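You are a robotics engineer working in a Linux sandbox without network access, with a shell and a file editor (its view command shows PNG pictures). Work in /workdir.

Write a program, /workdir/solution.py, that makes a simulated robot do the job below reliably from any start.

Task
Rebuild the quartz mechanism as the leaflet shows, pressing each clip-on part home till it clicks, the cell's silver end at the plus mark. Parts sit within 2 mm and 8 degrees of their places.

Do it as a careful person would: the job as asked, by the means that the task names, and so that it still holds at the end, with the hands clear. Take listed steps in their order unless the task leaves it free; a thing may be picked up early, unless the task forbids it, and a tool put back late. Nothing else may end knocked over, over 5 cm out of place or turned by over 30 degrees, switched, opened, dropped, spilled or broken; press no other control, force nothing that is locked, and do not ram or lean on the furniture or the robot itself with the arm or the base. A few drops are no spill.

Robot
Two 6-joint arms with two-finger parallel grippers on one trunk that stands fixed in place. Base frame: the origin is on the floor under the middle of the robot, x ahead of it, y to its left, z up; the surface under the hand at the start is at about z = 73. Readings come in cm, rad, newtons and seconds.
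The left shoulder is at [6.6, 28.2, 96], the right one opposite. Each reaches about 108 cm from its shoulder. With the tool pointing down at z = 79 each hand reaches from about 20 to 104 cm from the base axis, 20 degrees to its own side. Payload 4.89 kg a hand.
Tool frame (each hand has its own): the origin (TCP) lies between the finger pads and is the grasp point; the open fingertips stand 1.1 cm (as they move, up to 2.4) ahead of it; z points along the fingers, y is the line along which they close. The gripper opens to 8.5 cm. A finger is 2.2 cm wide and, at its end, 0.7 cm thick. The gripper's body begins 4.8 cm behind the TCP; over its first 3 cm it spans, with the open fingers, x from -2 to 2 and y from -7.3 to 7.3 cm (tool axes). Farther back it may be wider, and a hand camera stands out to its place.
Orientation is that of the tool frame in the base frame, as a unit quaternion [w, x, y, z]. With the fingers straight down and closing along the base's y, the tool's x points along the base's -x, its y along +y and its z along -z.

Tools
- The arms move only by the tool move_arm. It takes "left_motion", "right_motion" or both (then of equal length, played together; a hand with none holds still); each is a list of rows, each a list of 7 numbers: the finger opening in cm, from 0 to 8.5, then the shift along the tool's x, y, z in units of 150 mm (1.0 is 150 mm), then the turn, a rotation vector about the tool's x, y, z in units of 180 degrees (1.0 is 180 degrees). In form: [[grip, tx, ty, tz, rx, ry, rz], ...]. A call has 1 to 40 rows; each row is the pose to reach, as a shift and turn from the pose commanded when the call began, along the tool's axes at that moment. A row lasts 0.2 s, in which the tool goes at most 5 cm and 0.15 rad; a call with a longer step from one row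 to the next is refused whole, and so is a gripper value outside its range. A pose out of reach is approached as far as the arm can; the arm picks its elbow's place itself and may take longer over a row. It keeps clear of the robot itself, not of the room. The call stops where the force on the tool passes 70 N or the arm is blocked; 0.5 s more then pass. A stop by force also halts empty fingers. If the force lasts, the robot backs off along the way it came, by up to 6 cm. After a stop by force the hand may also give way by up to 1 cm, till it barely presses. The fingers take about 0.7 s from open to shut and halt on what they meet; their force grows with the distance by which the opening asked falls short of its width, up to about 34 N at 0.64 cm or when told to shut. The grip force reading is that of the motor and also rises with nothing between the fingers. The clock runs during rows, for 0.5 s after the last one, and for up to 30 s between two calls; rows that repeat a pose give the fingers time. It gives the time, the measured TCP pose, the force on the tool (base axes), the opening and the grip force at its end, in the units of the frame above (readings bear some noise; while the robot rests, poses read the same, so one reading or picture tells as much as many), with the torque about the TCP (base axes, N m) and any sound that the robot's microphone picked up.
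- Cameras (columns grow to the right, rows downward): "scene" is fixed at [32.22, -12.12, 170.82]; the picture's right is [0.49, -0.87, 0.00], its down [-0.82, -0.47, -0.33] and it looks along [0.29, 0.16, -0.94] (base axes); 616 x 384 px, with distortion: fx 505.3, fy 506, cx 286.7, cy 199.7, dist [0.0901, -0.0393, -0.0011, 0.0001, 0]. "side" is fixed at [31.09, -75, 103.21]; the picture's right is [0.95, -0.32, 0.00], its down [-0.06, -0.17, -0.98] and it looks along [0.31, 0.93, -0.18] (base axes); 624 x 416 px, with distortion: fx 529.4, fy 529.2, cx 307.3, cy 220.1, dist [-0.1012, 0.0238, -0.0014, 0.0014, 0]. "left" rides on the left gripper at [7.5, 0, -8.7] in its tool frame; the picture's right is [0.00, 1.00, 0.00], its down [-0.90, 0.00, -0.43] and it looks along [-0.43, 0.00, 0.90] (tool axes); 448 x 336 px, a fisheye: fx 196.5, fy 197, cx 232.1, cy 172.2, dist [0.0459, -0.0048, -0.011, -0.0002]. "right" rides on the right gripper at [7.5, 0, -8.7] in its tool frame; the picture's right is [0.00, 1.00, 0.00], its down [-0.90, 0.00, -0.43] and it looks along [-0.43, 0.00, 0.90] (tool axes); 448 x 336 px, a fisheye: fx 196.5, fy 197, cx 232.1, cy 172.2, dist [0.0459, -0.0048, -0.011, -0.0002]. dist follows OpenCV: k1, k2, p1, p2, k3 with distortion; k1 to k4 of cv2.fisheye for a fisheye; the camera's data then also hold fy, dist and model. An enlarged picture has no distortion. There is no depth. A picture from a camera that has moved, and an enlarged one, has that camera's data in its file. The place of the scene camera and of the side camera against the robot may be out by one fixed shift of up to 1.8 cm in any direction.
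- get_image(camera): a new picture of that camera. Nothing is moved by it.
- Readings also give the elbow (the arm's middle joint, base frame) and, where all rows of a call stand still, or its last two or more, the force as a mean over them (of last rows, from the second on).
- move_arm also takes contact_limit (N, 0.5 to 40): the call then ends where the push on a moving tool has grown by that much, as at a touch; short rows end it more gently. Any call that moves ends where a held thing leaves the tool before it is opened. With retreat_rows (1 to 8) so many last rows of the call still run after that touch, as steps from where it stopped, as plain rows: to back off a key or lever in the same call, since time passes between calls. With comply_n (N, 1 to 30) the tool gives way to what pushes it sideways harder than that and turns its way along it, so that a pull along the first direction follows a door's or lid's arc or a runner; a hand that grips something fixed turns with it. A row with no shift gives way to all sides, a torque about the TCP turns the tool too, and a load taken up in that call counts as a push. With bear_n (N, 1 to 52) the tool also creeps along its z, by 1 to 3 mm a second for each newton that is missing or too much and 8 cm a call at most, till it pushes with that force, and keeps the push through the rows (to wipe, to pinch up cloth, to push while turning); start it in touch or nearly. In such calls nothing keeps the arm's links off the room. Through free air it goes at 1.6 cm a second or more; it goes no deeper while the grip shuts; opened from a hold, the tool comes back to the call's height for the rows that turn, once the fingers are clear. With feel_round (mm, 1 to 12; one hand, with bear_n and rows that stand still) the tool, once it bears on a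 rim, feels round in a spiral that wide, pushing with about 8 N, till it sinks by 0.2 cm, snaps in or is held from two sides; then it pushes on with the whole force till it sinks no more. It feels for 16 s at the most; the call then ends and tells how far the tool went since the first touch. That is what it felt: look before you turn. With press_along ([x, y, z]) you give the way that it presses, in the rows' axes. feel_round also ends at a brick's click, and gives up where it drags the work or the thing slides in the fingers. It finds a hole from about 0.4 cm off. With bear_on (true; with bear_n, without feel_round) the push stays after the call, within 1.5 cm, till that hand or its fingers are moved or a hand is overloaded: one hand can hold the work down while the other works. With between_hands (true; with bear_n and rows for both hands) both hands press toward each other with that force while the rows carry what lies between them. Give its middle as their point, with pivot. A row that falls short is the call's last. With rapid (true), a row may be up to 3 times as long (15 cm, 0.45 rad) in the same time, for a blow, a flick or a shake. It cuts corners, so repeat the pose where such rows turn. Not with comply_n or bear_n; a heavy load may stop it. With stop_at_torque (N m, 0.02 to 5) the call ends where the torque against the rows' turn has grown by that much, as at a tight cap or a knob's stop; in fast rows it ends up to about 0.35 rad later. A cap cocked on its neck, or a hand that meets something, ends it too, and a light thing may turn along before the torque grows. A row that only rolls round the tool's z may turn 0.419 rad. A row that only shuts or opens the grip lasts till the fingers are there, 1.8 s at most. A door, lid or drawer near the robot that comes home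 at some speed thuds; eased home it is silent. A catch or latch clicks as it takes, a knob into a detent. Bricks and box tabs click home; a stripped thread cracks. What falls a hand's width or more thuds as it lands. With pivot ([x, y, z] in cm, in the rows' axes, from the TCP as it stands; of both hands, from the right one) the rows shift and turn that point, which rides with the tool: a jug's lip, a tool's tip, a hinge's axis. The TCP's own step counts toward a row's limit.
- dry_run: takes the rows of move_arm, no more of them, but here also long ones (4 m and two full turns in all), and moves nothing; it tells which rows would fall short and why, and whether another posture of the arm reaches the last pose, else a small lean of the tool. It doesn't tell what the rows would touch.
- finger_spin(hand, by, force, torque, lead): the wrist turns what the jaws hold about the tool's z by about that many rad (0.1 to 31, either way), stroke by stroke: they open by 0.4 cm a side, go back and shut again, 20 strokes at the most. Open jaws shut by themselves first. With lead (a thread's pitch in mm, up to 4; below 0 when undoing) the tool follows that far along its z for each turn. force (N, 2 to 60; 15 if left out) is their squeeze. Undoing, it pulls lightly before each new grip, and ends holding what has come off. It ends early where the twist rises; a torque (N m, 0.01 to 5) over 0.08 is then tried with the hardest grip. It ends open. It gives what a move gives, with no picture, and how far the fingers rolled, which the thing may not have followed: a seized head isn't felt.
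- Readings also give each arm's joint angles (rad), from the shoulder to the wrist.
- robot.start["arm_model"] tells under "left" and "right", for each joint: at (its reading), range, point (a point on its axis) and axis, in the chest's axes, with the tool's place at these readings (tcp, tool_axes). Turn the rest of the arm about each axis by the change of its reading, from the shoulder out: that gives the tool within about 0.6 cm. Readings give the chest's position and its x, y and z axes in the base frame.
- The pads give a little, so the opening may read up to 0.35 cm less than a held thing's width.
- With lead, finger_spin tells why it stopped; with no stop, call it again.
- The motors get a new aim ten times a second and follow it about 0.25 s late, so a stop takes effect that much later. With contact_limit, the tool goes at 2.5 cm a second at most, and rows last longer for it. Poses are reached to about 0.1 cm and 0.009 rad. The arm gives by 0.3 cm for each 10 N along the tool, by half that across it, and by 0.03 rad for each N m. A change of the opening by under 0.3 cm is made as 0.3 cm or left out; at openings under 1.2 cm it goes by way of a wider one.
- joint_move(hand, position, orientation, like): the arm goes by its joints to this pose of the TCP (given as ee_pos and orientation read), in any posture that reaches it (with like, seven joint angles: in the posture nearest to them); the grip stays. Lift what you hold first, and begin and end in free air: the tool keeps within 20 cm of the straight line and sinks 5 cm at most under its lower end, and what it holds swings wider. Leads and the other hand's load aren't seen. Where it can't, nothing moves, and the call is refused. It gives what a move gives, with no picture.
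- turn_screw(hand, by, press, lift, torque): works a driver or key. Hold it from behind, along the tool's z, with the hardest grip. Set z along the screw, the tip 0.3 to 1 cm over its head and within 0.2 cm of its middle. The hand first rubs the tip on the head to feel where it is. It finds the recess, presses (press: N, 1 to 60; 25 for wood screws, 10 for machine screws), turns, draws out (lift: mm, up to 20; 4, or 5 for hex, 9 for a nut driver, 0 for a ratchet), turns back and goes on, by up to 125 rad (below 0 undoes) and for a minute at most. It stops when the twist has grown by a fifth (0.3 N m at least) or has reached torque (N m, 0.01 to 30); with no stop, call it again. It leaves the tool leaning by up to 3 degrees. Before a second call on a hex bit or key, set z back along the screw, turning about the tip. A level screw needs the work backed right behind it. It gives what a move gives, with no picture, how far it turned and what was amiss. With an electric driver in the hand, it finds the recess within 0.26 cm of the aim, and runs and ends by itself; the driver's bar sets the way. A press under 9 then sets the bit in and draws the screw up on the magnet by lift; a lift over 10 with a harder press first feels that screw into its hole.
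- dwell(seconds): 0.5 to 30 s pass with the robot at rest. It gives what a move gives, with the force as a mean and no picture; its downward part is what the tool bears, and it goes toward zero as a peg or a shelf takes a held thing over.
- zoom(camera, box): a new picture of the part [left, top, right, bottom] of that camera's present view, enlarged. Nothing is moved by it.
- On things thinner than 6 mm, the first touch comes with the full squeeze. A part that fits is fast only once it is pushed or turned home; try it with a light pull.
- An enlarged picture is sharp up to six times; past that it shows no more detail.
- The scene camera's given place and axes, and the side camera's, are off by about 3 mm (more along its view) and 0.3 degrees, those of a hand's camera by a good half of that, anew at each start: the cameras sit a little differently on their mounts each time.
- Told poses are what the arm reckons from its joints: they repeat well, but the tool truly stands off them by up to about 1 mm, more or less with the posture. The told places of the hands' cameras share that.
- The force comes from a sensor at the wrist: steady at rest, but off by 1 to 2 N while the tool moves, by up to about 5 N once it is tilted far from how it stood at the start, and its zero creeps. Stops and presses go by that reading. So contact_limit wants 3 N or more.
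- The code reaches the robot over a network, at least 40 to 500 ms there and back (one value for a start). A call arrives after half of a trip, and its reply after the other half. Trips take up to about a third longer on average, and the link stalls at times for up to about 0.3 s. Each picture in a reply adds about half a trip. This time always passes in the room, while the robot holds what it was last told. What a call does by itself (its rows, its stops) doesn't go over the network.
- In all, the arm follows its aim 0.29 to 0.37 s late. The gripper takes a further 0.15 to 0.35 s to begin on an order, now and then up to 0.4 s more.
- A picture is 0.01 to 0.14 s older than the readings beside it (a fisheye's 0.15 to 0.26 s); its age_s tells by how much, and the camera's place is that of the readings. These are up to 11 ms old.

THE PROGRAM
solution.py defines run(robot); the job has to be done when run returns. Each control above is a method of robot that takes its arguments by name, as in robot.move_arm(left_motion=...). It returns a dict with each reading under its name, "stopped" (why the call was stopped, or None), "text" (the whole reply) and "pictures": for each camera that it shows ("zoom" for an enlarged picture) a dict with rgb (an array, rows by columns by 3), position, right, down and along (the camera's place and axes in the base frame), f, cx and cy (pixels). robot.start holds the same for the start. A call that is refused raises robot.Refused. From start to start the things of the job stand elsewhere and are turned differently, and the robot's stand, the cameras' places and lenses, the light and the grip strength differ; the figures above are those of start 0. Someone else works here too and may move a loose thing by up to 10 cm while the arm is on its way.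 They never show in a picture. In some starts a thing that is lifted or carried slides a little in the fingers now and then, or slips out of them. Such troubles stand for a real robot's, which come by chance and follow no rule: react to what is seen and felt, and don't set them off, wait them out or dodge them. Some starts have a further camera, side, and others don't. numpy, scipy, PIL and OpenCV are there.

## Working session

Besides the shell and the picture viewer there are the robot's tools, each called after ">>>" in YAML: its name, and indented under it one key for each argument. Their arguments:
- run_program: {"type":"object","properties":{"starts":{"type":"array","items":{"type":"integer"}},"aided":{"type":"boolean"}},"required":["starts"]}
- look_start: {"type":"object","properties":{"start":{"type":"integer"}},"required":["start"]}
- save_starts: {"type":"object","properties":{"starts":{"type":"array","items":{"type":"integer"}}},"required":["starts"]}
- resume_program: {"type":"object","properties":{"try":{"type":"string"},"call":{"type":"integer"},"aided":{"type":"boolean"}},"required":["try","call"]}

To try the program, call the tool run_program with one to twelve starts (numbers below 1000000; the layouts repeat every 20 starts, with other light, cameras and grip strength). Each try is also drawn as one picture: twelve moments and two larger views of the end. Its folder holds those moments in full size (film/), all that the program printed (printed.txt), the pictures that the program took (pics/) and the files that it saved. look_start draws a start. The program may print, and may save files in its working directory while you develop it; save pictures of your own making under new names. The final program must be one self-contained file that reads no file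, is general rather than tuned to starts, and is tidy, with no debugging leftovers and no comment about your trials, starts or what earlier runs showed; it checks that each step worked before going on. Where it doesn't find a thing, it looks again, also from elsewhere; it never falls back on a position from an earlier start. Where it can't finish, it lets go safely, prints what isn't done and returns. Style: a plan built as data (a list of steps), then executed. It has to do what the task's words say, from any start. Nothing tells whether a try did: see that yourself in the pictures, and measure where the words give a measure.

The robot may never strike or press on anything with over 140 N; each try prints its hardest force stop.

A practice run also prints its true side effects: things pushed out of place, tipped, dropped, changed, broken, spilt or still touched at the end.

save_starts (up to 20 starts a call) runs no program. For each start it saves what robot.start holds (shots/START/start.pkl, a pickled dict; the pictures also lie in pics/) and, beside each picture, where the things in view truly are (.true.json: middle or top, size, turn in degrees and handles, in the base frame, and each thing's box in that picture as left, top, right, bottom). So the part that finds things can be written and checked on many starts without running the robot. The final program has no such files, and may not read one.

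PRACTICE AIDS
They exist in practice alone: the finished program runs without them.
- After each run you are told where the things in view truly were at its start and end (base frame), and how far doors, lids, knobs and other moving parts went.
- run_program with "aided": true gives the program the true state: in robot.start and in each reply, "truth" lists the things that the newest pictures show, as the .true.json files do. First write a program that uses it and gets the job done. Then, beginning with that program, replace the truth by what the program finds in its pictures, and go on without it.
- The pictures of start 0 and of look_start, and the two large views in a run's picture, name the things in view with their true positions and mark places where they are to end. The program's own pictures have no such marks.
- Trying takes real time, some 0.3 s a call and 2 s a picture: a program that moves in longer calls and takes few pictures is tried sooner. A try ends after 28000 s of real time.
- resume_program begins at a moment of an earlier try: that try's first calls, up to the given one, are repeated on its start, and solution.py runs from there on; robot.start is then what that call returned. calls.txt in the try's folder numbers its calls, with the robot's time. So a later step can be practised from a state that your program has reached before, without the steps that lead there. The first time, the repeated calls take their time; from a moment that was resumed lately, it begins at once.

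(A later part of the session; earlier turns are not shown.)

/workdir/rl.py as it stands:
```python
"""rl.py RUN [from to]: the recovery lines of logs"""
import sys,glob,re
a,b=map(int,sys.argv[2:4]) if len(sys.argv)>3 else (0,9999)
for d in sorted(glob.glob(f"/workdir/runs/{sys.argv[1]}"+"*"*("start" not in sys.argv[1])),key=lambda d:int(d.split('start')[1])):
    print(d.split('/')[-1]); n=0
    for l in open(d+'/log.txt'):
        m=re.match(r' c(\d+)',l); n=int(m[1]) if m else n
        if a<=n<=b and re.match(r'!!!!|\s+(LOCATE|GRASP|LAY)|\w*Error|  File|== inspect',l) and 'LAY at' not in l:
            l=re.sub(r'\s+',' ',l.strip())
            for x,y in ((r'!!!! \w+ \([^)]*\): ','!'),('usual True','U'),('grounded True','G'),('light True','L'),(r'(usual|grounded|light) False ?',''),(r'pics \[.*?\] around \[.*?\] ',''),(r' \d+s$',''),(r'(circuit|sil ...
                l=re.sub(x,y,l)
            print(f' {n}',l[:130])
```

```bash
cd /workdir; python3 rl.py 052_start18 0 330 | grep -v "LAY board\|GR None" | awk '{print} /GAVE UP/{exit}' | cut -c1-110; echo; python3 rl.py 052_start15 0 330 | grep -v "LAY board" | awk '{print} /GAVE UP/{exit}' | cut -c1-110; grep -n "force on the tool passed\|70 N" runs/052_start15/log.txt | cut -c1-250; grep -n "PLACES" runs/052_start3/log.txt | sed -n 12,16p
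```

```text
052_start18
 51 == inspect c51 t107
 65 !DROPPED
 73 LOC rotor sup 0.74 at [72.4 6.8 75.] tilt 96 TRUE ([72.4 6.8 75.0] 96)
 73 GR rotor None
 73 GR push rotor 0 []
 73 !there is no room to take the rotor
 82 LOC rotor sup 0.76 at [72.4 6.8 74.9] tilt 96 TRUE ([72.4 6.8 75.0] 96)
 82 GR rotor None
 82 GR push rotor 0 []
 82 !there is no room to take the rotor
 91 LOC rotor sup 0.74 at [72.3 6.8 75.0] tilt 96 TRUE ([72.4 6.8 75.0] 96)
 91 GR rotor None
 91 GR push rotor 0 []
 91 !there is no room to take the rotor
 100 LOC rotor sup 0.73 at [72.4 6.8 74.9] tilt 96 TRUE ([72.4 6.8 75.0] 96)
 100 GR rotor None
 100 GR push rotor 0 []
 100 !there is no room to take the rotor
 109 LOC rotor sup 0.74 at [72.3 6.8 74.9] tilt 96 TRUE ([72.4 6.8 75.0] 96)
 109 GR rotor None
 109 GR push rotor 0 []
 109 !there is no room to take the rotor
 111 !!!! GAVE UP rotor

052_start15
 43 !stopped in row 9 (right hand): the held thing left the tool
 52 LOC sup 0.84 at [51.3 4.5 74.9] tilt 153 TRUE ([51.4 4.5 75.0] 154)
 52 GR None
 52 GR push 0 []
 52 !there is no room to take the 
 61 LOC sup 0.76 at [51.3 4.5 74.9] tilt 154 TRUE ([51.4 4.5 75.0] 154)
 61 GR None
 61 GR push 0 []
 61 !there is no room to take the 
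 70 LOC sup 0.85 at [51.3 4.5 74.9] tilt 154 TRUE ([51.4 4.5 75.0] 154)
 70 GR m1.45 w 2.42 op 3.32 G h -85 p29 r20 lay 1.73
 77 !missed the 
 86 LOC sup 0.82 at [51.4 4.7 75.1] tilt 155 TRUE ([51.5 4.7 75.1] 154)
 86 GR None
 86 GR push 0 []
 86 !there is no room to take the 
 88 !!!! GAVE UP 
1105: c711 t1678 r n3 g0.00  -> [51.81, 2.47, 79.26] gap 0.0 F [-2.1, -0.2, 9.0] stops so far: 1, the hardest at 70 N | stopped in row 2 (right hand): the force on the tool passed its limit at 70 N (the readings are from after the stop)
1106: c712 t1680 r n2 g0.00  -> [51.81, 2.47, 79.26] gap 0.0 F [-0.6, 1.2, 3.5] stops so far: 1, the hardest at 70 N
1107: c713 t1681 r n4 g0.00  -> [51.78, 2.46, 82.16] gap 0.0 F [-0.1, 0.5, 0.2] stops so far: 1, the hardest at 70 N
1110: c714 t1683 r n2 g0.65  -> [51.79, 2.46, 82.16] gap 0.6 F [-0.25, 0.78, 0.43] stops so far: 1, the hardest at 70 N
1111: c715 t1685 r n4 g0.65  -> [51.84, 2.37, 83.3] gap 0.6 F [-0.4, 0.6, 0.7] stops so far: 1, the hardest at 70 N
1113: c716 t1690 r n12 g8.50  -> [56.71, -4.87, 108.94] gap 8.53 F [-0.71, 0.44, 0.77] stops so far: 1, the hardest at 70 N
1115: c718 t1693 r n11 g8.50  -> [52.03, 2.98, 82.81] gap 8.53 F [-0.34, 0.74, 0.73] stops so far: 1, the hardest at 70 N
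1116: c720 t1697 r n12 g8.50  -> [52.05, 3.0, 82.78] gap 8.53 F [-0.45, 0.77, 0.72] stops so far: 1, the hardest at 70 N
1117: c722 t1701 r n12 g8.50  -> [52.08, 2.99, 82.76] gap 8.53 F [-0.54, 0.76, 0.48] stops so far: 1, the hardest at 70 N
1120: c724 t1716 r n10 g8.50  -> [51.63, 2.29, 80.58] gap 8.53 F [-0.6, 1.5, 0.5] stops so far: 1, the hardest at 70 N
1121: c725 t1717 r n1 g8.50  -> [51.62, 2.3, 80.61] gap 8.53 F [-0.53, 1.27, 0.55] stops so far: 1, the hardest at 70 N
1122: c726 t1719 r n4 g8.50 con4.0 -> [51.3, 2.26, 78.97] gap 8.53 F [-0.7, 1.2, 0.6] stops so far: 1, the hardest at 70 N
1123: c727 t1720 r n3 g8.50  -> [51.31, 2.25, 78.97] gap 8.53 F [-0.67, 1.26, 0.51] stops so far: 1, the hardest at 70 N
1124: c728 t1722 r n3 g8.50 con4.0 -> [51.03, 2.25, 77.66] gap 8.53 F [-0.4, 0.9, 0.3] stops so far: 1, the hardest at 70 N
1125: c729 t1724 r n2 g0.00  -> [51.05, 2.26, 77.7] gap 7.6 F [-0.53, 1.35, 1.84] stops so far: 1, the hardest at 70 N
1126: c730 t1726 r n3 g0.00  -> [51.06, 2.25, 80.14] gap 7.6 F [-0.4, 1.4, -0.1] stops so far: 1, the hardest at 70 N
1129: c731 t1730 r n12 g0.00  -> [55.02, 14.2, 83.46] gap 7.6 F [-0.48, 1.29, 0.01] stops so far: 1, the hardest at 70 N
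1135: c733 t1734 r n13 g0.00  -> [51.08, 2.14, 78.34] gap 7.6 F [-0.16, 1.28, 0.45] stops so far: 1, the hardest at 70 N
1141: c736 t1736 r n3 g0.00  -> [51.08, 2.28, 78.24] gap 7.6 F [-0.41, 1.4, 0.23] stops so far: 1, the hardest at 70 N
1143: c737 t1739 r n7 g0.00  -> [51.05, 2.27, 77.71] gap 7.6 F [-0.5, 0.8, 5.0] stops so far: 1, the hardest at 70 N
1144: c738 t1740 r n2 g0.00  -> [51.05, 2.27, 77.71] gap 7.6 F [-0.9, 0.8, 4.9] stops so far: 1, the hardest at 70 N
1146: c739 t1742 r n3 g0.00  -> [51.05, 2.27, 77.69] gap 7.6 F [-0.82, 1.34, 9.25] stops so far: 1, the hardest at 70 N
1147: c740 t1743 r n3 g0.00  -> [51.06, 2.27, 77.68] gap 7.6 F [-2.17, 0.57, 14.37] stops so far: 1, the hardest at 70 N
1148: c741 t1745 r n3 g0.00  -> [51.1, 2.26, 77.6] gap 7.6 F [-3.81, -0.38, 20.01] stops so far: 1, the hardest at 70 N
1149: c742 t1746 r n3 g0.00  -> [51.06, 2.27, 77.48] gap 7.56 F [-3.89, -1.44, 22.52] stops so far: 1, the hardest at 70 N
1150: c743 t1748 r n3 g0.00  -> [51.06, 2.27, 77.23] gap 7.56 F [-1.14, -0.33, 23.11] stops so far: 1, the hardest at 70 N
1151: c744 t1749 r n3 g0.00  -> [51.07, 2.27, 77.14] gap 7.56 F [-2.75, 0.67, 25.12] stops so far: 1, the hardest at 70 N
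1152: c745 t1751 r n2 g0.00  -> [51.05, 2.26, 77.22] gap 7.56 F [-2.4, 0.1, 3.3] stops so far: 1, the hardest at 70 N
1154: c746 t1752 r n2 g7.96  -> [51.06, 2.27, 77.16] gap 7.99 F [-0.78, -0.4, 1.42] stops so far: 1, the hardest at 70 N
1155: c747 t1754 r n4 g7.96  -> [51.05, 2.25, 80.15] gap 8.04 F [-0.6, 0.9, -0.3] stops so far: 1, the hardest at 70 N
1157: c748 t1756 r n3 g0.00  -> [51.76, 2.45, 82.16] gap 0.0 F [-0.6, 0.8, 0.0] stops so far: 1, the hardest at 70 N
1158: c749 t1757 r n3 g0.00  -> [51.79, 2.47, 80.19] gap 0.0 F [-0.52, 0.98, 0.55] stops so far: 1, the hardest at 70 N
1159: c750 t1759 r n3 g0.00 con4.0 -> [51.82, 2.49, 79.28] gap 0.0 F [-0.3, 0.8, 1.2] stops so far: 1, the hardest at 70 N | stopped in row 3 (right hand): the force on the tool changed by as much as was asked
1160: c751 t1760 r n3 g0.00  -> [51.81, 2.47, 79.24] gap 0.0 F [0.21, 1.85, 6.31] stops so far: 1, the hardest at 70 N
1161: c752 t1762 r n3 g0.00  -> [51.84, 2.51, 79.23] gap 0.0 F [-1.94, 0.01, 11.71] stops so far: 1, the hardest at 70 N
1162: c753 t1764 r n3 g0.00  -> [51.83, 2.51, 79.23] gap 0.0 F [-1.91, 0.18, 15.98] stops so far: 1, the hardest at 70 N
1163: c754 t1765 r n3 g0.00  -> [51.83, 2.51, 79.21] gap 0.0 F [-2.81, -0.61, 20.4] stops so far: 1, the hardest at 70 N
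1164: c755 t1767 r n3 g0.00  -> [51.83, 2.5, 79.19] gap 0.0 F [-2.45, 0.25, 26.71] stops so far: 1, the hardest at 70 N
1165: c756 t1768 r n3 g0.00  -> [51.82, 2.51, 79.18] gap 0.0 F [-1.91, -1.93, 31.16] stops so far: 1, the hardest at 70 N
1166: c757 t1770 r n3 g0.00  -> [51.83, 2.51, 79.17] gap 0.0 F [-4.52, -1.53, 36.09] stops so far: 1, the hardest at 70 N
1167: c758 t1772 r n3 g0.00  -> [51.81, 2.52, 79.15] gap 0.0 F [-2.88, -2.12, 42.16] stops so far: 1, the hardest at 70 N
1168: c759 t1773 r n3 g0.00  -> [51.82, 2.51, 79.15] gap 0.0 F [-5.36, -1.6, 47.01] stops so far: 1, the hardest at 70 N
1169: c760 t1774 r n2 g0.00  -> [51.79, 2.46, 79.27] gap 0.0 F [0.0, 1.4, 3.1] stops so far: 1, the hardest at 70 N
1170: c761 t1776 r n4 g0.00  -> [51.74, 2.44, 82.1] gap 0.0 F [-0.5, 0.6, 0.1] stops so far: 1, the hardest at 70 N
1173: c762 t1778 r n2 g0.65  -> [51.74, 2.45, 82.11] gap 0.6 F [-0.55, 0.56, 0.11] stops so far: 1, the hardest at 70 N
1174: c763 t1780 r n4 g0.65  -> [51.75, 2.44, 83.39] gap 0.6 F [-0.2, 0.9, 0.3] stops so far: 1, the hardest at 70 N
1176: c764 t1784 r n12 g8.50  -> [56.6, -4.92, 108.97] gap 8.53 F [-0.58, 0.42, 0.79] stops so far: 1, the hardest at 70 N
1178: c766 t1788 r n11 g8.50  -> [52.07, 2.95, 82.83] gap 8.53 F [-0.29, 0.67, 0.71] stops so far: 1, the hardest at 70 N
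1179: c768 t1791 r n12 g8.50  -> [52.15, 2.9, 82.76] gap 8.53 F [-0.59, 0.55, 0.64] stops so far: 1, the hardest at 70 N
1180: c770 t1795 r n12 g8.50  -> [52.14, 2.91, 82.79] gap 8.53 F [-0.19, 0.81, 0.54] stops so far: 1, the hardest at 70 N
1183: c772 t1811 r n10 g8.50  -> [49.99, 2.25, 80.63] gap 8.53 F [-0.6, 0.3, 1.4] stops so far: 1, the hardest at 70 N
1184: c773 t1812 r n1 g8.50  -> [49.98, 2.25, 80.61] gap 8.53 F [-0.61, 0.44, 1.15] stops so far: 1, the hardest at 70 N
1185: c774 t1814 r n4 g8.50 con4.0 -> [50.27, 2.27, 78.94] gap 8.53 F [-0.4, 0.3, 0.7] stops so far: 1, the hardest at 70 N
1186: c775 t1815 r n3 g8.50  -> [50.27, 2.26, 78.94] gap 8.53 F [-0.48, 0.19, 0.94] stops so far: 1, the hardest at 70 N
1187: c776 t1817 r n3 g8.50 con4.0 -> [50.53, 2.25, 77.65] gap 8.53 F [-0.6, 0.3, 1.1] stops so far: 1, the hardest at 70 N
1188: c777 t1819 r n2 g0.00  -> [50.52, 2.25, 77.68] gap 7.6 F [-0.43, 0.2, 1.16] stops so far: 1, the hardest at 70 N
1189: c778 t1821 r n3 g0.00  -> [50.51, 2.22, 80.17] gap 7.6 F [-0.3, 0.1, 0.8] stops so far: 1, the hardest at 70 N
1192: c779 t1824 r n11 g0.00  -> [51.51, 13.25, 83.38] gap 7.6 F [-0.49, 0.73, 0.67] stops so far: 1, the hardest at 70 N
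1198: c781 t1828 r n13 g0.00  -> [50.47, 2.26, 78.46] gap 7.6 F [-0.34, 0.49, 0.68] stops so far: 1, the hardest at 70 N
1206: c784 t1831 r n3 g0.00  -> [50.49, 2.24, 78.15] gap 7.6 F [-0.55, 0.43, 0.96] stops so far: 1, the hardest at 70 N
1208: c785 t1834 r n7 g0.00  -> [50.45, 2.24, 77.67] gap 7.6 F [-0.7, 0.5, 4.6] stops so far: 1, the hardest at 70 N
1209: c786 t1835 r n2 g0.00  -> [50.47, 2.26, 77.66] gap 7.6 F [-0.6, 0.2, 3.1] stops so far: 1, the hardest at 70 N
1211: c787 t1837 r n3 g0.00  -> [50.47, 2.26, 77.66] gap 7.6 F [-1.75, -0.78, 7.74] stops so far: 1, the hardest at 70 N
1212: c788 t1838 r n3 g0.00  -> [50.46, 2.26, 77.63] gap 7.6 F [-1.07, 0.47, 13.72] stops so far: 1, the hardest at 70 N
1213: c789 t1840 r n3 g0.00  -> [50.49, 2.26, 77.55] gap 7.6 F [-1.47, -0.08, 17.31] stops so far: 1, the hardest at 70 N
1214: c790 t1841 r n3 g0.00  -> [50.49, 2.27, 77.36] gap 7.56 F [-1.78, -0.86, 20.39] stops so far: 1, the hardest at 70 N
1215: c791 t1843 r n3 g0.00  -> [50.52, 2.27, 77.24] gap 7.56 F [-2.73, -1.65, 23.04] stops so far: 1, the hardest at 70 N
1216: c792 t1844 r n3 g0.00  -> [50.53, 2.27, 77.21] gap 7.56 F [-1.91, 0.09, 26.37] stops so far: 1, the hardest at 70 N
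1217: c793 t1846 r n2 g0.00  -> [50.51, 2.29, 77.27] gap 7.56 F [-0.4, 0.3, 3.3] stops so far: 1, the hardest at 70 N
1219: c794 t1847 r n2 g7.96  -> [50.49, 2.27, 77.19] gap 7.99 F [-0.58, 0.34, 1.7] stops so far: 1, the hardest at 70 N
1220: c795 t1849 r n4 g7.96  -> [50.47, 2.28, 80.22] gap 7.99 F [-0.6, 0.4, 0.8] stops so far: 1, the hardest at 70 N
1222: c796 t1850 r n3 g0.00  -> [51.73, 2.37, 82.15] gap 0.0 F [-0.5, 0.9, -0.1] stops so far: 1, the hardest at 70 N
1223: c797 t1852 r n3 g0.00  -> [51.67, 2.42, 80.13] gap 0.0 F [-0.19, 0.77, 0.4] stops so far: 1, the hardest at 70 N
1224: c798 t1854 r n3 g0.00 con4.0 -> [51.76, 2.5, 79.29] gap 0.0 F [-0.9, 0.5, 1.6] stops so far: 1, the hardest at 70 N | stopped in row 3 (right hand): the force on the tool changed by as much as was asked
1225: c799 t1855 r n3 g0.00  -> [51.77, 2.51, 79.26] gap 0.0 F [-1.75, -0.12, 6.65] stops so far: 1, the hardest at 70 N
1226: c800 t1857 r n3 g0.00  -> [51.76, 2.5, 79.24] gap 0.0 F [-1.0, 0.95, 11.16] stops so far: 1, the hardest at 70 N
1227: c801 t1858 r n3 g0.00  -> [51.78, 2.5, 79.22] gap 0.0 F [-1.96, 0.3, 15.97] stops so far: 1, the hardest at 70 N
1228: c802 t1860 r n3 g0.00  -> [51.78, 2.51, 79.21] gap 0.0 F [-2.93, -0.6, 20.53] stops so far: 1, the hardest at 70 N
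1229: c803 t1861 r n3 g0.00  -> [51.79, 2.51, 79.18] gap 0.0 F [-4.48, -1.84, 27.32] stops so far: 1, the hardest at 70 N
1230: c804 t1863 r n3 g0.00  -> [51.78, 2.51, 79.17] gap 0.0 F [-3.63, -0.66, 31.72] stops so far: 1, the hardest at 70 N
1231: c805 t1864 r n3 g0.00  -> [51.75, 2.51, 79.15] gap 0.0 F [-4.65, -1.4, 36.39] stops so far: 1, the hardest at 70 N
1232: c806 t1866 r n3 g0.00  -> [51.74, 2.51, 79.14] gap 0.0 F [-2.65, -2.25, 42.51] stops so far: 1, the hardest at 70 N
1233: c807 t1868 r n3 g0.00  -> [51.74, 2.5, 79.14] gap 0.0 F [-1.84, -1.22, 46.51] stops so far: 1, the hardest at 70 N
1234: c808 t1869 r n2 g0.00  -> [51.78, 2.48, 79.25] gap 0.0 F [0.7, 1.4, 4.2] stops so far: 1, the hardest at 70 N
1235: c809 t1871 r n4 g0.00  -> [51.71, 2.44, 82.12] gap 0.0 F [-0.1, 0.3, 0.4] stops so far: 1, the hardest at 70 N
1238: c810 t1872 r n2 g0.65  -> [51.71, 2.44, 82.13] gap 0.6 F [-0.3, 0.4, 0.53] stops so far: 1, the hardest at 70 N
1239: c811 t1874 r n4 g0.65  -> [51.71, 2.45, 83.36] gap 0.6 F [-0.5, 0.6, 0.2] stops so far: 1, the hardest at 70 N
1243: c812 t1878 r n12 g8.50  -> [53.8, -11.53, 108.95] gap 8.48 F [-0.42, 0.39, 0.89] stops so far: 1, the hardest at 70 N
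1244: c814 t1882 r n11 g3.00  -> [53.99, -25.86, 80.62] gap 2.95 F [-0.01, 0.93, 0.37] stops so far: 1, the hardest at 70 N
1248: c816 t1884 r n1 g1.13  -> [54.12, -25.85, 80.63] gap 1.16 F [-0.6, 0.6, 0.9] stops so far: 1, the hardest at 70 N
1249: c817 t1886 r n3 g1.13  -> [54.14, -25.87, 79.14] gap 1.16 F [-0.2, 0.64, 0.45] stops so far: 1, the hardest at 70 N
1250: c818 t1887 r n3 g1.13 con4.0 -> [54.03, -25.87, 77.85] gap 1.16 F [-0.7, 0.9, 1.1] stops so far: 1, the hardest at 70 N
1251: c819 t1889 r n2 g0.00  -> [54.02, -25.88, 77.85] gap 0.13 F [-0.54, 0.59, 0.96] stops so far: 1, the hardest at 70 N
1252: c820 t1891 r n3 g0.00  -> [53.95, -25.87, 80.29] gap 0.13 F [-0.5, 0.8, -0.1] stops so far: 1, the hardest at 70 N
1255: c821 t1892 r n1 g0.00  -> [54.03, -25.81, 83.4] gap 0.13 F [-0.6, 0.6, 0.2] stops so far: 1, the hardest at 70 N
1256: c822 t1895 r n12 g0.73  -> [57.62, -9.37, 83.36] gap 0.8 F [0.04, 1.14, 0.57] stops so far: 1, the hardest at 70 N
1259: c823 t1897 r n4 g0.73  -> [57.57, -9.42, 84.44] gap 0.8 F [-0.1, 0.4, 0.4] stops so far: 1, the hardest at 70 N
1261: c824 t1900 r n10 g8.50  -> [53.8, -11.5, 108.99] gap 8.53 F [-0.55, 0.56, 0.79] stops so far: 1, the hardest at 70 N
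1263: c826 t1904 r n11 g8.50  -> [55.71, -16.77, 82.82] gap 8.53 F [-0.18, 0.51, 0.36] stops so far: 1, the hardest at 70 N
1264: c828 t1908 r n12 g8.50  -> [55.76, -16.8, 82.82] gap 8.53 F [-0.24, 0.79, 0.61] stops so far: 1, the hardest at 70 N
1265: c830 t1911 r n12 g8.50  -> [55.76, -16.79, 82.81] gap 8.53 F [-0.08, 0.86, 0.88] stops so far: 1, the hardest at 70 N
1270: c832 t1938 r n20 g0.00  -> [55.74, -16.86, 83.39] gap 0.0 F [-0.2, 0.9, 0.3] stops so far: 1, the hardest at 70 N
1271: c833 t1940 r n5 g0.00  -> [55.74, -16.89, 80.98] gap 0.0 F [0.0, 0.7, 0.4] stops so far: 1, the hardest at 70 N
1272: c834 t1943 r n8 g0.00 con4.0 -> [55.73, -16.94, 77.52] gap 0.0 F [0.2, 0.7, 0.4] stops so far: 1, the hardest at 70 N
1273: c835 t1944 r n3 g0.00  -> [55.73, -16.94, 77.52] gap 0.0 F [-0.07, 0.69, 0.57] stops so far: 1, the hardest at 70 N
1274: c836 t1946 r n3 g0.00 con3.0 -> [55.73, -16.9, 76.52] gap 0.0 F [-0.4, 0.5, 1.6] stops so far: 1, the hardest at 70 N | stopped in row 3 (right hand): the force on the tool changed by as much as was asked
1275: c837 t1948 r n3 g0.00  -> [55.74, -16.9, 76.52] gap 0.0 F [-0.61, 0.43, 3.15] stops so far: 1, the hardest at 70 N
1276: c838 t1949 r n3 g0.00  -> [55.74, -16.89, 76.51] gap 0.0 F [-1.15, 0.24, 5.65] stops so far: 1, the hardest at 70 N
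1277: c839 t1952 r n8 g0.00 con10.0 -> [56.47, -17.62, 76.5] gap 0.0 F [-1.3, 2.7, 5.8] stops so far: 1, the hardest at 70 N
1278: c840 t1954 r n4 g0.00  -> [56.44, -17.67, 79.33] gap 0.0 F [-0.3, 0.5, 0.3] stops so far: 1, the hardest at 70 N
1279: c841 t1959 r n22 g8.50  -> [53.91, -11.48, 109.02] gap 8.53 F [0.03, 0.54, 0.3] stops so far: 1, the hardest at 70 N
1281: c843 t1962 r n11 g8.50  -> [56.32, -17.58, 82.79] gap 8.53 F [-0.13, 0.54, 0.59] stops so far: 1, the hardest at 70 N
1282: c845 t1966 r n12 g8.50  -> [56.39, -17.58, 82.79] gap 8.53 F [0.15, 0.75, 0.56] stops so far: 1, the hardest at 70 N
1283: c847 t1970 r n12 g8.50  -> [56.41, -17.58, 82.81] gap 8.53 F [-0.14, 0.93, 0.61] stops so far: 1, the hardest at 70 N
1286: c849 t1997 r n13 g1.70  -> [56.29, -12.63, 80.64] gap 1.68 F [-0.7, 0.9, 1.0] stops so far: 1, the hardest at 70 N
1287: c850 t1999 r n1 g1.70  -> [56.29, -12.64, 80.65] gap 1.68 F [-0.81, 0.97, 1.09] stops so far: 1, the hardest at 70 N
1288: c851 t2002 r n10 g1.70 con4.0 -> [56.38, -15.39, 77.57] gap 1.68 F [-0.9, 1.1, 1.0] stops so far: 1, the hardest at 70 N
1289: c852 t2003 r n3 g1.70  -> [56.37, -15.39, 77.58] gap 1.68 F [-0.88, 1.27, 1.07] stops so far: 1, the hardest at 70 N
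1290: c853 t2004 r n3 g1.70 con4.0 -> [56.4, -16.26, 76.62] gap 1.68 F [-0.9, 0.6, 1.1] stops so far: 1, the hardest at 70 N
1291: c854 t2006 r n1 g1.70 con3.0 -> [56.42, -16.22, 76.5] gap 1.68 F [-0.8, 0.6, 1.8] stops so far: 1, the hardest at 70 N | stopped in row 1 (right hand): the force on the tool changed by as much as was asked
1292: c855 t2007 r n3 g1.70  -> [56.43, -16.21, 76.49] gap 1.72 F [-1.82, -0.04, 6.37] stops so far: 1, the hardest at 70 N
1293: c856 t2009 r n3 g1.70  -> [56.43, -16.21, 76.48] gap 1.72 F [-2.67, -0.77, 9.6] stops so far: 1, the hardest at 70 N
1294: c857 t2011 r n2 g1.20  -> [56.49, -16.17, 76.48] gap 1.16 F [-1.79, 0.18, 9.17] stops so far: 1, the hardest at 70 N
1295: c858 t2012 r n3 g1.20  -> [56.41, -16.3, 78.63] gap 1.16 F [-0.8, 0.6, 0.8] stops so far: 1, the hardest at 70 N
1301: c860 t2018 r n23 g1.20  -> [45.56, -14.64, 84.4] gap 1.12 F [0.02, 1.04, 0.74] stops so far: 1, the hardest at 70 N
1304: c862 t2022 r n8 g1.20  -> [43.56, -14.55, 78.12] gap 1.12 F [-1.0, -0.7, 2.1] stops so far: 1, the hardest at 70 N
1305: c863 t2023 r n3 g1.20  -> [43.53, -14.55, 76.71] gap 1.12 F [-1.11, -0.76, 1.91] stops so far: 1, the hardest at 70 N
1306: c864 t2024 r n2 g1.20 con3.0 -> [43.56, -14.54, 75.87] gap 1.12 F [-1.3, -0.8, 2.1] stops so far: 1, the hardest at 70 N
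1307: c865 t2026 r n2 g2.32  -> [43.55, -14.54, 75.87] gap 2.32 F [-1.33, -0.99, 2.08] stops so far: 1, the hardest at 70 N
1308: c866 t2028 r n7 g2.32  -> [40.04, -14.69, 80.74] gap 2.32 F [-1.5, -0.5, 1.6] stops so far: 1, the hardest at 70 N
1310: c867 t2032 r n12 g8.50  -> [53.82, -11.54, 109.02] gap 8.53 F [-0.57, 0.66, 0.73] stops so far: 1, the hardest at 70 N
1312: c869 t2035 r n11 g8.50  -> [45.6, -14.5, 82.8] gap 8.53 F [-0.06, 0.78, 0.58] stops so far: 1, the hardest at 70 N
1313: c871 t2039 r n12 g8.50  -> [45.62, -14.49, 82.77] gap 8.53 F [-0.08, 0.94, 0.32] stops so far: 1, the hardest at 70 N
1314: c873 t2043 r n12 g8.50  -> [45.61, -14.49, 82.82] gap 8.53 F [-0.36, 0.94, 0.4] stops so far: 1, the hardest at 70 N
1316: c875 t2071 r n18 g8.50  -> [58.45, -17.16, 82.79] gap 8.53 F [0.08, 0.68, 0.78] stops so far: 1, the hardest at 70 N
1317: c877 t2074 r n12 g8.50  -> [58.43, -17.17, 82.8] gap 8.53 F [-0.17, 1.31, 0.44] stops so far: 1, the hardest at 70 N
1318: c879 t2078 r n12 g8.50  -> [58.41, -17.18, 82.8] gap 8.53 F [-0.2, 1.21, 0.84] stops so far: 1, the hardest at 70 N
1321: c881 t2105 r n10 g1.70  -> [60.4, -12.37, 80.61] gap 1.72 F [-0.4, 2.1, 0.7] stops so far: 1, the hardest at 70 N
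1322: c882 t2106 r n1 g1.70  -> [60.39, -12.37, 80.62] gap 1.72 F [-0.47, 2.06, 0.78] stops so far: 1, the hardest at 70 N
1323: c883 t2109 r n10 g1.70 con4.0 -> [59.26, -15.08, 77.55] gap 1.72 F [-0.9, 2.3, 0.6] stops so far: 1, the hardest at 70 N
1324: c884 t2110 r n3 g1.70  -> [59.26, -15.07, 77.56] gap 1.72 F [-0.4, 1.94, 0.56] stops so far: 1, the hardest at 70 N
1325: c885 t2112 r n3 g1.70 con4.0 -> [58.91, -15.99, 76.58] gap 1.72 F [-0.4, 2.2, 0.2] stops so far: 1, the hardest at 70 N
1326: c886 t2113 r n1 g1.70 con3.0 -> [58.93, -15.95, 76.49] gap 1.72 F [-0.6, 1.7, 0.8] stops so far: 1, the hardest at 70 N | stopped in row 1 (right hand): the force on the tool changed by as much as was asked
1327: c887 t2115 r n3 g1.70  -> [58.94, -15.95, 76.48] gap 1.76 F [-1.69, 0.6, 8.29] stops so far: 1, the hardest at 70 N
1328: c888 t2116 r n2 g1.20  -> [58.85, -15.86, 76.45] gap 1.27 F [-3.95, 2.05, 9.39] stops so far: 1, the hardest at 70 N
1329: c889 t2118 r n3 g1.20  -> [58.87, -15.96, 78.69] gap 1.25 F [-0.1, 2.1, 0.5] stops so far: 1, the hardest at 70 N
1335: c891 t2120 r n6 g1.20  -> [58.9, -15.93, 83.39] gap 1.25 F [-0.3, 2.2, 0.1] stops so far: 1, the hardest at 70 N
1337: c892 t2126 r n19 g8.50  -> [53.81, -11.39, 108.98] gap 8.53 F [-0.14, 0.73, 0.72] stops so far: 1, the hardest at 70 N
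1339: c894 t2130 r n11 g8.50  -> [58.32, -17.61, 82.77] gap 8.53 F [-0.08, 0.85, 0.4] stops so far: 1, the hardest at 70 N
1340: c896 t2133 r n12 g8.50  -> [58.3, -17.61, 82.86] gap 8.53 F [0.05, 0.99, 0.49] stops so far: 1, the hardest at 70 N
1341: c898 t2137 r n12 g8.50  -> [58.33, -17.56, 82.81] gap 8.53 F [-0.24, 0.86, 0.5] stops so far: 1, the hardest at 70 N
1344: c900 t2168 r n10 g1.70  -> [60.33, -12.76, 80.64] gap 1.72 F [0.1, 1.8, 0.6] stops so far: 1, the hardest at 70 N
1345: c901 t2169 r n1 g1.70  -> [60.32, -12.78, 80.57] gap 1.72 F [-0.03, 1.65, 0.59] stops so far: 1, the hardest at 70 N
1346: c902 t2172 r n10 g1.70 con4.0 -> [59.26, -15.26, 77.58] gap 1.72 F [-0.1, 1.9, 0.8] stops so far: 1, the hardest at 70 N
1347: c903 t2173 r n3 g1.70  -> [59.27, -15.26, 77.59] gap 1.72 F [0.07, 1.96, 0.45] stops so far: 1, the hardest at 70 N
1348: c904 t2175 r n3 g1.70 con4.0 -> [58.87, -16.07, 76.6] gap 1.72 F [-0.2, 2.1, 0.7] stops so far: 1, the hardest at 70 N
1349: c905 t2176 r n1 g1.70 con3.0 -> [58.86, -16.06, 76.5] gap 1.72 F [-0.5, 1.6, 1.0] stops so far: 1, the hardest at 70 N | stopped in row 1 (right hand): the force on the tool changed by as much as was asked
1350: c906 t2178 r n3 g1.70  -> [58.87, -16.06, 76.49] gap 1.72 F [-2.02, 0.77, 8.59] stops so far: 1, the hardest at 70 N
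1351: c907 t2180 r n2 g1.20  -> [58.89, -16.01, 76.47] gap 1.16 F [-1.65, 1.12, 9.29] stops so far: 1, the hardest at 70 N
1352: c908 t2181 r n3 g1.20  -> [58.83, -16.08, 78.74] gap 1.16 F [-0.3, 1.5, 0.6] stops so far: 1, the hardest at 70 N
1360: c910 t2186 r n20 g1.20  -> [57.88, -11.88, 83.95] gap 1.2 F [0.0, 1.7, 0.1] stops so far: 1, the hardest at 70 N | stopped in row 11 (right hand): the held thing left the tool
1363: c911 t2187 r n4 g1.60  -> [57.88, -11.89, 84.93] gap 1.64 F [0.3, 2.0, -0.1] stops so far: 1, the hardest at 70 N
1365: c912 t2190 r n11 g8.50  -> [53.83, -11.46, 109.01] gap 8.53 F [-0.48, 0.8, 0.72] stops so far: 1, the hardest at 70 N
1367: c914 t2194 r n11 g8.50  -> [55.19, -13.15, 82.81] gap 8.53 F [0.21, 0.66, 0.61] stops so far: 1, the hardest at 70 N
1368: c916 t2198 r n12 g8.50  -> [55.16, -13.17, 82.79] gap 8.53 F [0.07, 0.81, 0.53] stops so far: 1, the hardest at 70 N
1369: c918 t2202 r n12 g8.50  -> [55.18, -13.16, 82.81] gap 8.53 F [-0.09, 0.91, 0.43] stops so far: 1, the hardest at 70 N
1372: c920 t2238 r n24 g1.70  -> [52.35, -14.65, 83.47] gap 1.68 F [-0.1, 0.4, 1.2] stops so far: 1, the hardest at 70 N
1373: c921 t2240 r n7 g1.70  -> [51.58, -15.04, 80.58] gap 1.68 F [-0.7, -0.9, 1.5] stops so far: 1, the hardest at 70 N
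1374: c922 t2242 r n1 g1.70  -> [51.56, -15.06, 80.58] gap 1.68 F [-0.87, -0.77, 1.72] stops so far: 1, the hardest at 70 N
1375: c923 t2244 r n9 g1.70 con4.0 -> [53.54, -14.0, 77.73] gap 1.68 F [-1.0, -1.2, 2.2] stops so far: 1, the hardest at 70 N
1376: c924 t2246 r n3 g1.70  -> [53.54, -14.0, 77.73] gap 1.68 F [-1.05, -1.0, 2.01] stops so far: 1, the hardest at 70 N
1377: c925 t2247 r n3 g1.70 con4.0 -> [54.27, -13.61, 76.66] gap 1.68 F [-0.9, -0.8, 1.7] stops so far: 1, the hardest at 70 N
1378: c926 t2249 r n1 g1.70 con3.0 -> [54.25, -13.61, 76.61] gap 1.68 F [-0.7, -0.8, 2.4] stops so far: 1, the hardest at 70 N | stopped in row 1 (right hand): the force on the tool changed by as much as was asked
1379: c927 t2250 r n3 g1.70  -> [54.24, -13.61, 76.57] gap 1.72 F [-2.03, -1.17, 8.48] stops so far: 1, the hardest at 70 N
1380: c928 t2252 r n3 g1.70  -> [54.24, -13.61, 76.57] gap 1.72 F [-1.97, -1.12, 8.64] stops so far: 1, the hardest at 70 N
1381: c929 t2254 r n2 g1.20  -> [54.18, -13.53, 76.58] gap 1.25 F [-2.74, 1.22, 9.01] stops so far: 1, the hardest at 70 N
1382: c930 t2255 r n3 g1.20  -> [54.23, -13.54, 78.76] gap 1.2 F [-1.3, -0.7, 1.3] stops so far: 1, the hardest at 70 N
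1388: c932 t2258 r n6 g1.20  -> [54.31, -13.62, 83.4] gap 1.2 F [-0.9, -0.8, 1.5] stops so far: 1, the hardest at 70 N
1390: c933 t2264 r n27 g8.50  -> [53.85, -11.51, 108.96] gap 8.53 F [0.04, 0.84, 0.46] stops so far: 1, the hardest at 70 N
1392: c935 t2268 r n11 g8.50  -> [55.48, -12.92, 82.82] gap 8.53 F [0.53, 0.92, 0.62] stops so far: 1, the hardest at 70 N
1393: c937 t2272 r n12 g8.50  -> [55.48, -12.92, 82.81] gap 8.53 F [0.11, 0.7, 0.64] stops so far: 1, the hardest at 70 N
1394: c939 t2276 r n12 g8.50  -> [55.43, -12.97, 82.78] gap 8.53 F [0.07, 1.0, 0.47] stops so far: 1, the hardest at 70 N
1397: c941 t2309 r n9 g1.70  -> [51.58, -15.19, 80.62] gap 1.72 F [-1.2, -0.8, 1.7] stops so far: 1, the hardest at 70 N
1398: c942 t2310 r n1 g1.70  -> [51.58, -15.19, 80.58] gap 1.72 F [-0.87, -0.72, 2.04] stops so far: 1, the hardest at 70 N
1399: c943 t2312 r n8 g1.70 con4.0 -> [53.44, -14.12, 77.76] gap 1.72 F [-1.0, -0.6, 1.5] stops so far: 1, the hardest at 70 N
1400: c944 t2314 r n3 g1.70  -> [53.44, -14.13, 77.77] gap 1.72 F [-0.94, -0.83, 1.73] stops so far: 1, the hardest at 70 N
1401: c945 t2316 r n3 g1.70 con4.0 -> [54.14, -13.7, 76.68] gap 1.72 F [-1.3, -0.7, 1.5] stops so far: 1, the hardest at 70 N
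1402: c946 t2317 r n1 g1.70 con3.0 -> [54.16, -13.68, 76.59] gap 1.72 F [-1.1, -0.6, 2.0] stops so far: 1, the hardest at 70 N | stopped in row 1 (right hand): the force on the tool changed by as much as was asked
1403: c947 t2318 r n3 g1.70  -> [54.14, -13.69, 76.57] gap 1.72 F [-1.88, -1.33, 8.23] stops so far: 1, the hardest at 70 N
1404: c948 t2321 r n2 g1.20  -> [54.12, -13.66, 76.58] gap 1.2 F [-3.06, -0.16, 9.19] stops so far: 1, the hardest at 70 N
1405: c949 t2322 r n3 g1.20  -> [54.18, -13.73, 78.79] gap 1.2 F [-0.9, -0.6, 1.2] stops so far: 1, the hardest at 70 N
1411: c951 t2327 r n15 g1.20  -> [48.1, -8.65, 84.35] gap 1.2 F [0.02, 0.57, 0.37] stops so far: 1, the hardest at 70 N
1414: c953 t2332 r n19 g1.20  -> [48.0, -6.72, 78.17] gap 1.2 F [-0.6, 0.6, 1.0] stops so far: 1, the hardest at 70 N
1415: c954 t2334 r n3 g1.20  -> [47.98, -6.72, 76.78] gap 1.2 F [-0.32, 1.12, 0.86] stops so far: 1, the hardest at 70 N
1416: c955 t2335 r n2 g1.20 con3.0 -> [48.04, -6.81, 75.94] gap 1.2 F [-0.2, 1.3, 1.0] stops so far: 1, the hardest at 70 N
1417: c956 t2337 r n2 g2.40  -> [48.02, -6.82, 75.93] gap 2.39 F [-0.39, 0.88, 1.02] stops so far: 1, the hardest at 70 N
1418: c957 t2339 r n7 g2.40  -> [47.93, -3.29, 80.76] gap 2.39 F [-0.5, 0.8, 0.6] stops so far: 1, the hardest at 70 N
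1420: c958 t2344 r n21 g8.50  -> [53.86, -11.55, 108.99] gap 8.53 F [0.08, 0.95, 0.37] stops so far: 1, the hardest at 70 N
1422: c960 t2348 r n11 g8.50  -> [48.19, -8.8, 82.76] gap 8.53 F [0.11, 0.75, 0.47] stops so far: 1, the hardest at 70 N
1423: c962 t2352 r n12 g8.50  -> [48.13, -8.86, 82.82] gap 8.53 F [0.29, 0.94, 0.92] stops so far: 1, the hardest at 70 N
1424: c964 t2356 r n12 g8.50  -> [48.15, -8.74, 82.81] gap 8.53 F [-0.05, 0.97, 0.67] stops so far: 1, the hardest at 70 N
1427: c966 t2389 r n8 g2.11  -> [48.33, -8.35, 80.58] gap 2.11 F [0.0, 0.6, 0.1] stops so far: 1, the hardest at 70 N
1428: c967 t2390 r n1 g2.11  -> [48.33, -8.35, 80.59] gap 2.11 F [-0.06, 0.8, 0.45] stops so far: 1, the hardest at 70 N
1429: c968 t2392 r n6 g2.11 con4.0 -> [48.34, -8.35, 78.1] gap 2.11 F [0.1, 0.7, 0.5] stops so far: 1, the hardest at 70 N
1430: c969 t2394 r n3 g2.11  -> [48.35, -8.35, 78.12] gap 2.11 F [-0.02, 0.69, 0.61] stops so far: 1, the hardest at 70 N
1431: c970 t2395 r n3 g2.11 con4.0 -> [48.36, -8.34, 76.79] gap 2.11 F [-0.2, 0.9, 0.5] stops so far: 1, the hardest at 70 N
1432: c971 t2397 r n2 g0.00  -> [48.36, -8.33, 76.8] gap 0.13 F [-0.01, 0.86, 0.51] stops so far: 1, the hardest at 70 N
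1433: c972 t2398 r n3 g0.00  -> [48.35, -8.34, 79.3] gap 0.13 F [-0.1, 0.6, 0.2] stops so far: 1, the hardest at 70 N
1436: c973 t2403 r n16 g0.00  -> [59.61, 6.75, 83.36] gap 0.13 F [-0.31, 0.77, 0.43] stops so far: 1, the hardest at 70 N
1446: c975 t2406 r n9 g0.00  -> [57.62, 5.72, 79.28] gap 0.13 F [0.01, 0.87, 0.49] stops so far: 1, the hardest at 70 N
1456: c978 t2409 r n3 g0.00  -> [57.63, 5.71, 78.97] gap 0.13 F [-0.28, 1.0, 0.49] stops so far: 1, the hardest at 70 N
1458: c979 t2411 r n7 g0.00  -> [57.59, 5.67, 78.43] gap 0.13 F [-0.9, 0.7, 3.6] stops so far: 1, the hardest at 70 N
1459: c980 t2412 r n2 g0.00  -> [57.6, 5.67, 78.43] gap 0.13 F [-0.2, 1.0, 3.6] stops so far: 1, the hardest at 70 N
1461: c981 t2414 r n3 g0.00  -> [57.62, 5.71, 78.41] gap 0.13 F [-1.7, 0.33, 8.88] stops so far: 1, the hardest at 70 N
1462: c982 t2416 r n3 g0.00  -> [57.62, 5.71, 78.4] gap 0.13 F [-1.43, 0.54, 13.0] stops so far: 1, the hardest at 70 N
1463: c983 t2417 r n3 g0.00  -> [57.59, 5.69, 78.32] gap 0.13 F [-2.31, -0.24, 17.0] heard: snap | stops so far: 1, the hardest at 70 N
1464: c984 t2418 r n2 g0.00  -> [57.59, 5.68, 78.32] gap 0.13 F [0.0, 0.4, 1.1] stops so far: 1, the hardest at 70 N
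1466: c985 t2420 r n2 g0.65  -> [57.59, 5.68, 78.32] gap 0.6 F [-0.23, 0.79, 0.73] stops so far: 1, the hardest at 70 N
1467: c986 t2422 r n4 g0.65  -> [57.61, 5.69, 81.38] gap 0.6 F [-0.2, 0.7, 0.5] stops so far: 1, the hardest at 70 N
1470: c987 t2425 r n5 g8.50  -> [57.6, 5.69, 81.37] gap 8.53 F [-0.2, 0.86, 0.44] stops so far: 1, the hardest at 70 N
1473: c989 t2429 r n13 g8.50  -> [42.1, -42.0, 103.09] gap 8.53 F [0.0, 0.9, 0.5] stops so far: 1, the hardest at 70 N
773:   PLACES pic 479 [[57.3, 10.4], [56.9, 2.7], [72.5, -10.1], [63.8, 6.2]] near [57.2 10.3 74.3]
796:   PLACES pic 498 [[64.7, -10.9], [72.4, -10.4], [67.0, -18.3]] near [60.6  4.9 81.5]
822:   PLACES pic 521 [] near [ 72.7 -11.8  75.4]
909:   PLACES pic 578 [[73.5, 2.3], [58.9, 7.3], [62.6, 7.1], [40.1, -4.3]] near [67.4  5.4 80.5]
937:   PLACES pic 611 [[73.6, 2.2], [62.5, 7.1], [59.2, 7.1], [38.1, -9.4]] near [62.2  6.6 75.9]
```

```bash
cd /workdir; cat d1.py; sed -n 20,70p src/b_models.py
```

```text
from rp import *
import sys
def located(run,n):
    fs=pickle.load(open(f'runs/{run}/fits.pkl','rb'))
    return [(f[1],f[2],f[3]) for f in fs if f[0]<0 and f[3][-1]<=n+1][-1]
if __name__=='__main__':
    run,n=sys.argv[1],int(sys.argv[2])
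    sc,hands,rest,v=state(run,n); name,T,pics=located(run,n); V=[VV(run)[p] for p in pics]
    T=sc.settled(name,T,V); sc.where[name]=T; hand=hands[0] if V[0].side=='right' else hands[1]
    print(name,T.round(2),V[0].side)
    others=sc.surroundings(name)
    part,standing=PARTS[name],plumbed(T,T[:3,2],T[:3,3])
    ft=standing@pose(z=-part.grip[2,3])@part.grip; top=carry(inv(ft)@T,(0,0,1.82))
    print('top',top,'foot',carry(inv(ft),T[:3,3]), 'twist',hand.twist_of(hand_at(ft,0)),hand.reaches(hand_at(ft,0)))
    for op in 2*abs(top[1])+np.array([1,.6]): print(op,lowest_tips(others,ft,part.width,op))
    t0=time.time(); print(describe(name,choose_grasp(name,T,others,sc.leaflet(),hand,[])),time.time()-t0)
    t0=time.time(); print(len(pushes(name,T,others,hand)),time.time()-t0)
    cv2.imwrite('v/a.png',np.hstack([overlay(x,ALL_ROUND[name],T,ball_of(name)[1]+2.2,330) for x in V])[...,::-1])
def housing_shape():
    arm, bar = 0.357, 0.07
    plus = np.array([(arm, -bar), (arm, bar), (bar, bar)])
    plus = np.vstack([plus @ pose(yaw=k * np.pi / 2)[:2, :2].T for k in range(4)])
    shape = [box(-5.04, 5.04, -4.752, 4.836, RIM, RIM), box(-4.813, 4.813, -4.525, 4.609, RIM, RIM),
             box(-4.813, 4.813, 0.95, 1.106, 0, 0.4), box(-1.39, 1.39, 4.836, 5.867, 0, 0),
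             Prism(plus + (3.897, 3.428), 0, 0), box(-4.242, -3.58, 3.469, 3.787, 0, 0)]
    shape += socket(-2.653, 1.253, 0.534, 0.789, 0.19, 0.166)
    for name, (x, y, z) in ARBORS.items():
        shape += peg(x, y, 0.122, z, 3.4 if name == "green gear" else 1.8, 0.04)
        shape += [Post(x, y, 0.28, 0, z)] if z else []
    for x, y in PILLARS:
        shape += [Post(x, y, 0.3, 0, 1.935)] + peg(x, y, 0.147, 1.935, 2.365)
    shape += peg(-3.9, -3.0, 0.149, 0, 0.814) + peg(-3.9, 0.05, 0.149, 0, 0.814)
    for side in (-1, 1):
        shape += peg(side * 4.63, -4.33, 0.197, 0, 1.1, 0.08) + peg(side * 4.63, 0.73, 0.197, 0, 1.1, 0.08)
        shape += peg(side * 0.8, 5.397, 0.175, 0, 0.604)
        shape += socket(*sorted((side * 2.583, side * 2.801)), 2.709, 3.993, 0.185, 0.202)
        clip = sorted((side * 1.514, side * 1.888))
        shape += [box(*clip, 2.314, 2.576, 0, 1.245), box(*clip, 4.126, 4.389, 0, 1.245),
                  box(*clip, 2.576, 4.126, 0, 0.49)]
    return shape


def gear_shape(teeth, tip, height):
    angles = (np.arange(teeth)[:, None] + [-0.44, -0.17, 0.17, 0.44]) * 2 * np.pi / teeth
    outline = np.dstack([np.cos(angles), np.sin(angles)]) * (tip - np.array([[0.11], [0], [0], [0.11]]))
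    return [Prism(outline.reshape(-1, 2), 0, 0.135, foot=False),
            Post(0, 0, 0.28, 0.4 if height > 1 else 0.15, height, bore=0.14, rims=(1,))]


BRIDGE = [(-2.4, -4.4), (-1.6, -4.4), (-0.8, -3), (2, -3.3), (3.6, -4.4), (4.4, -4.4), (4.4, -3.6),
          (0.2, 0.3), (-0.8, 0.3), (-2.2, -0.9), (-3.2, -2.2), (-3.2, -2.9)]
BRIDGE_MIDDLE = np.array([0.0, -2.05])
COVER_HOLE = np.array([2.89, 1.46])


def bridge_shape():
    holes = [(*(at - BRIDGE_MIDDLE), 0.2) for at in np.array(PILLARS)]
    bumps = [Post(*(at[:2] - BRIDGE_MIDDLE), 0.24, 0.266, 0.296, rims=(1,))
             for at in np.array(list(ARBORS.values())[:5])]
    return [Prism(BRIDGE - BRIDGE_MIDDLE, 0, 0.266, holes)] + bumps


HOUSING = housing_shape()
SHAPES = {
    "stator plate": [Prism([(-0.476, -1.906), (1.939, -1.906), (1.939, -0.148), (0.482, -0.148),
                            (0.482, 1.94), (-0.476, 1.94)], 0, 0.145,
                           [(0, -1.525, 0.211), (0, 1.525, 0.211), (1.2, -1.025, 0.554)])],
    "rotor": [Post(0, 0, 0.453, 0, 0.184), Post(0, 0, 0.38, 0.184, 0.5, rims=()),
              Post(0, 0, 0.28, 0.5, 1.85, bore=0.14, rims=(1,))],
```

```bash
cd /workdir; python3 - <<'E'
from PIL import Image
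import glob
ims=[]
for r,ns in (('052_start18',(69,71,73)),('052_start15',(48,50,52))):
    for n in ns:
        f=glob.glob(f'runs/{r}/pics/{n:03d}_zoom.png') or glob.glob(f'runs/{r}/pics/{n-1:03d}_zoom.png')
        ims.append(Image.open(f[0]).convert('RGB').resize((400,400)).rotate(180))
W=Image.new('RGB',(1200,800))
for i,im in enumerate(ims): W.paste(im,(400*(i%3),400*(i//3)))
W.point(lambda v:255*(v/255)**.75).save('v/a.png')
E
```

```text
Traceback (most recent call last):
  File "<stdin>", line 7, in <module>
IndexError: list index out of range
```

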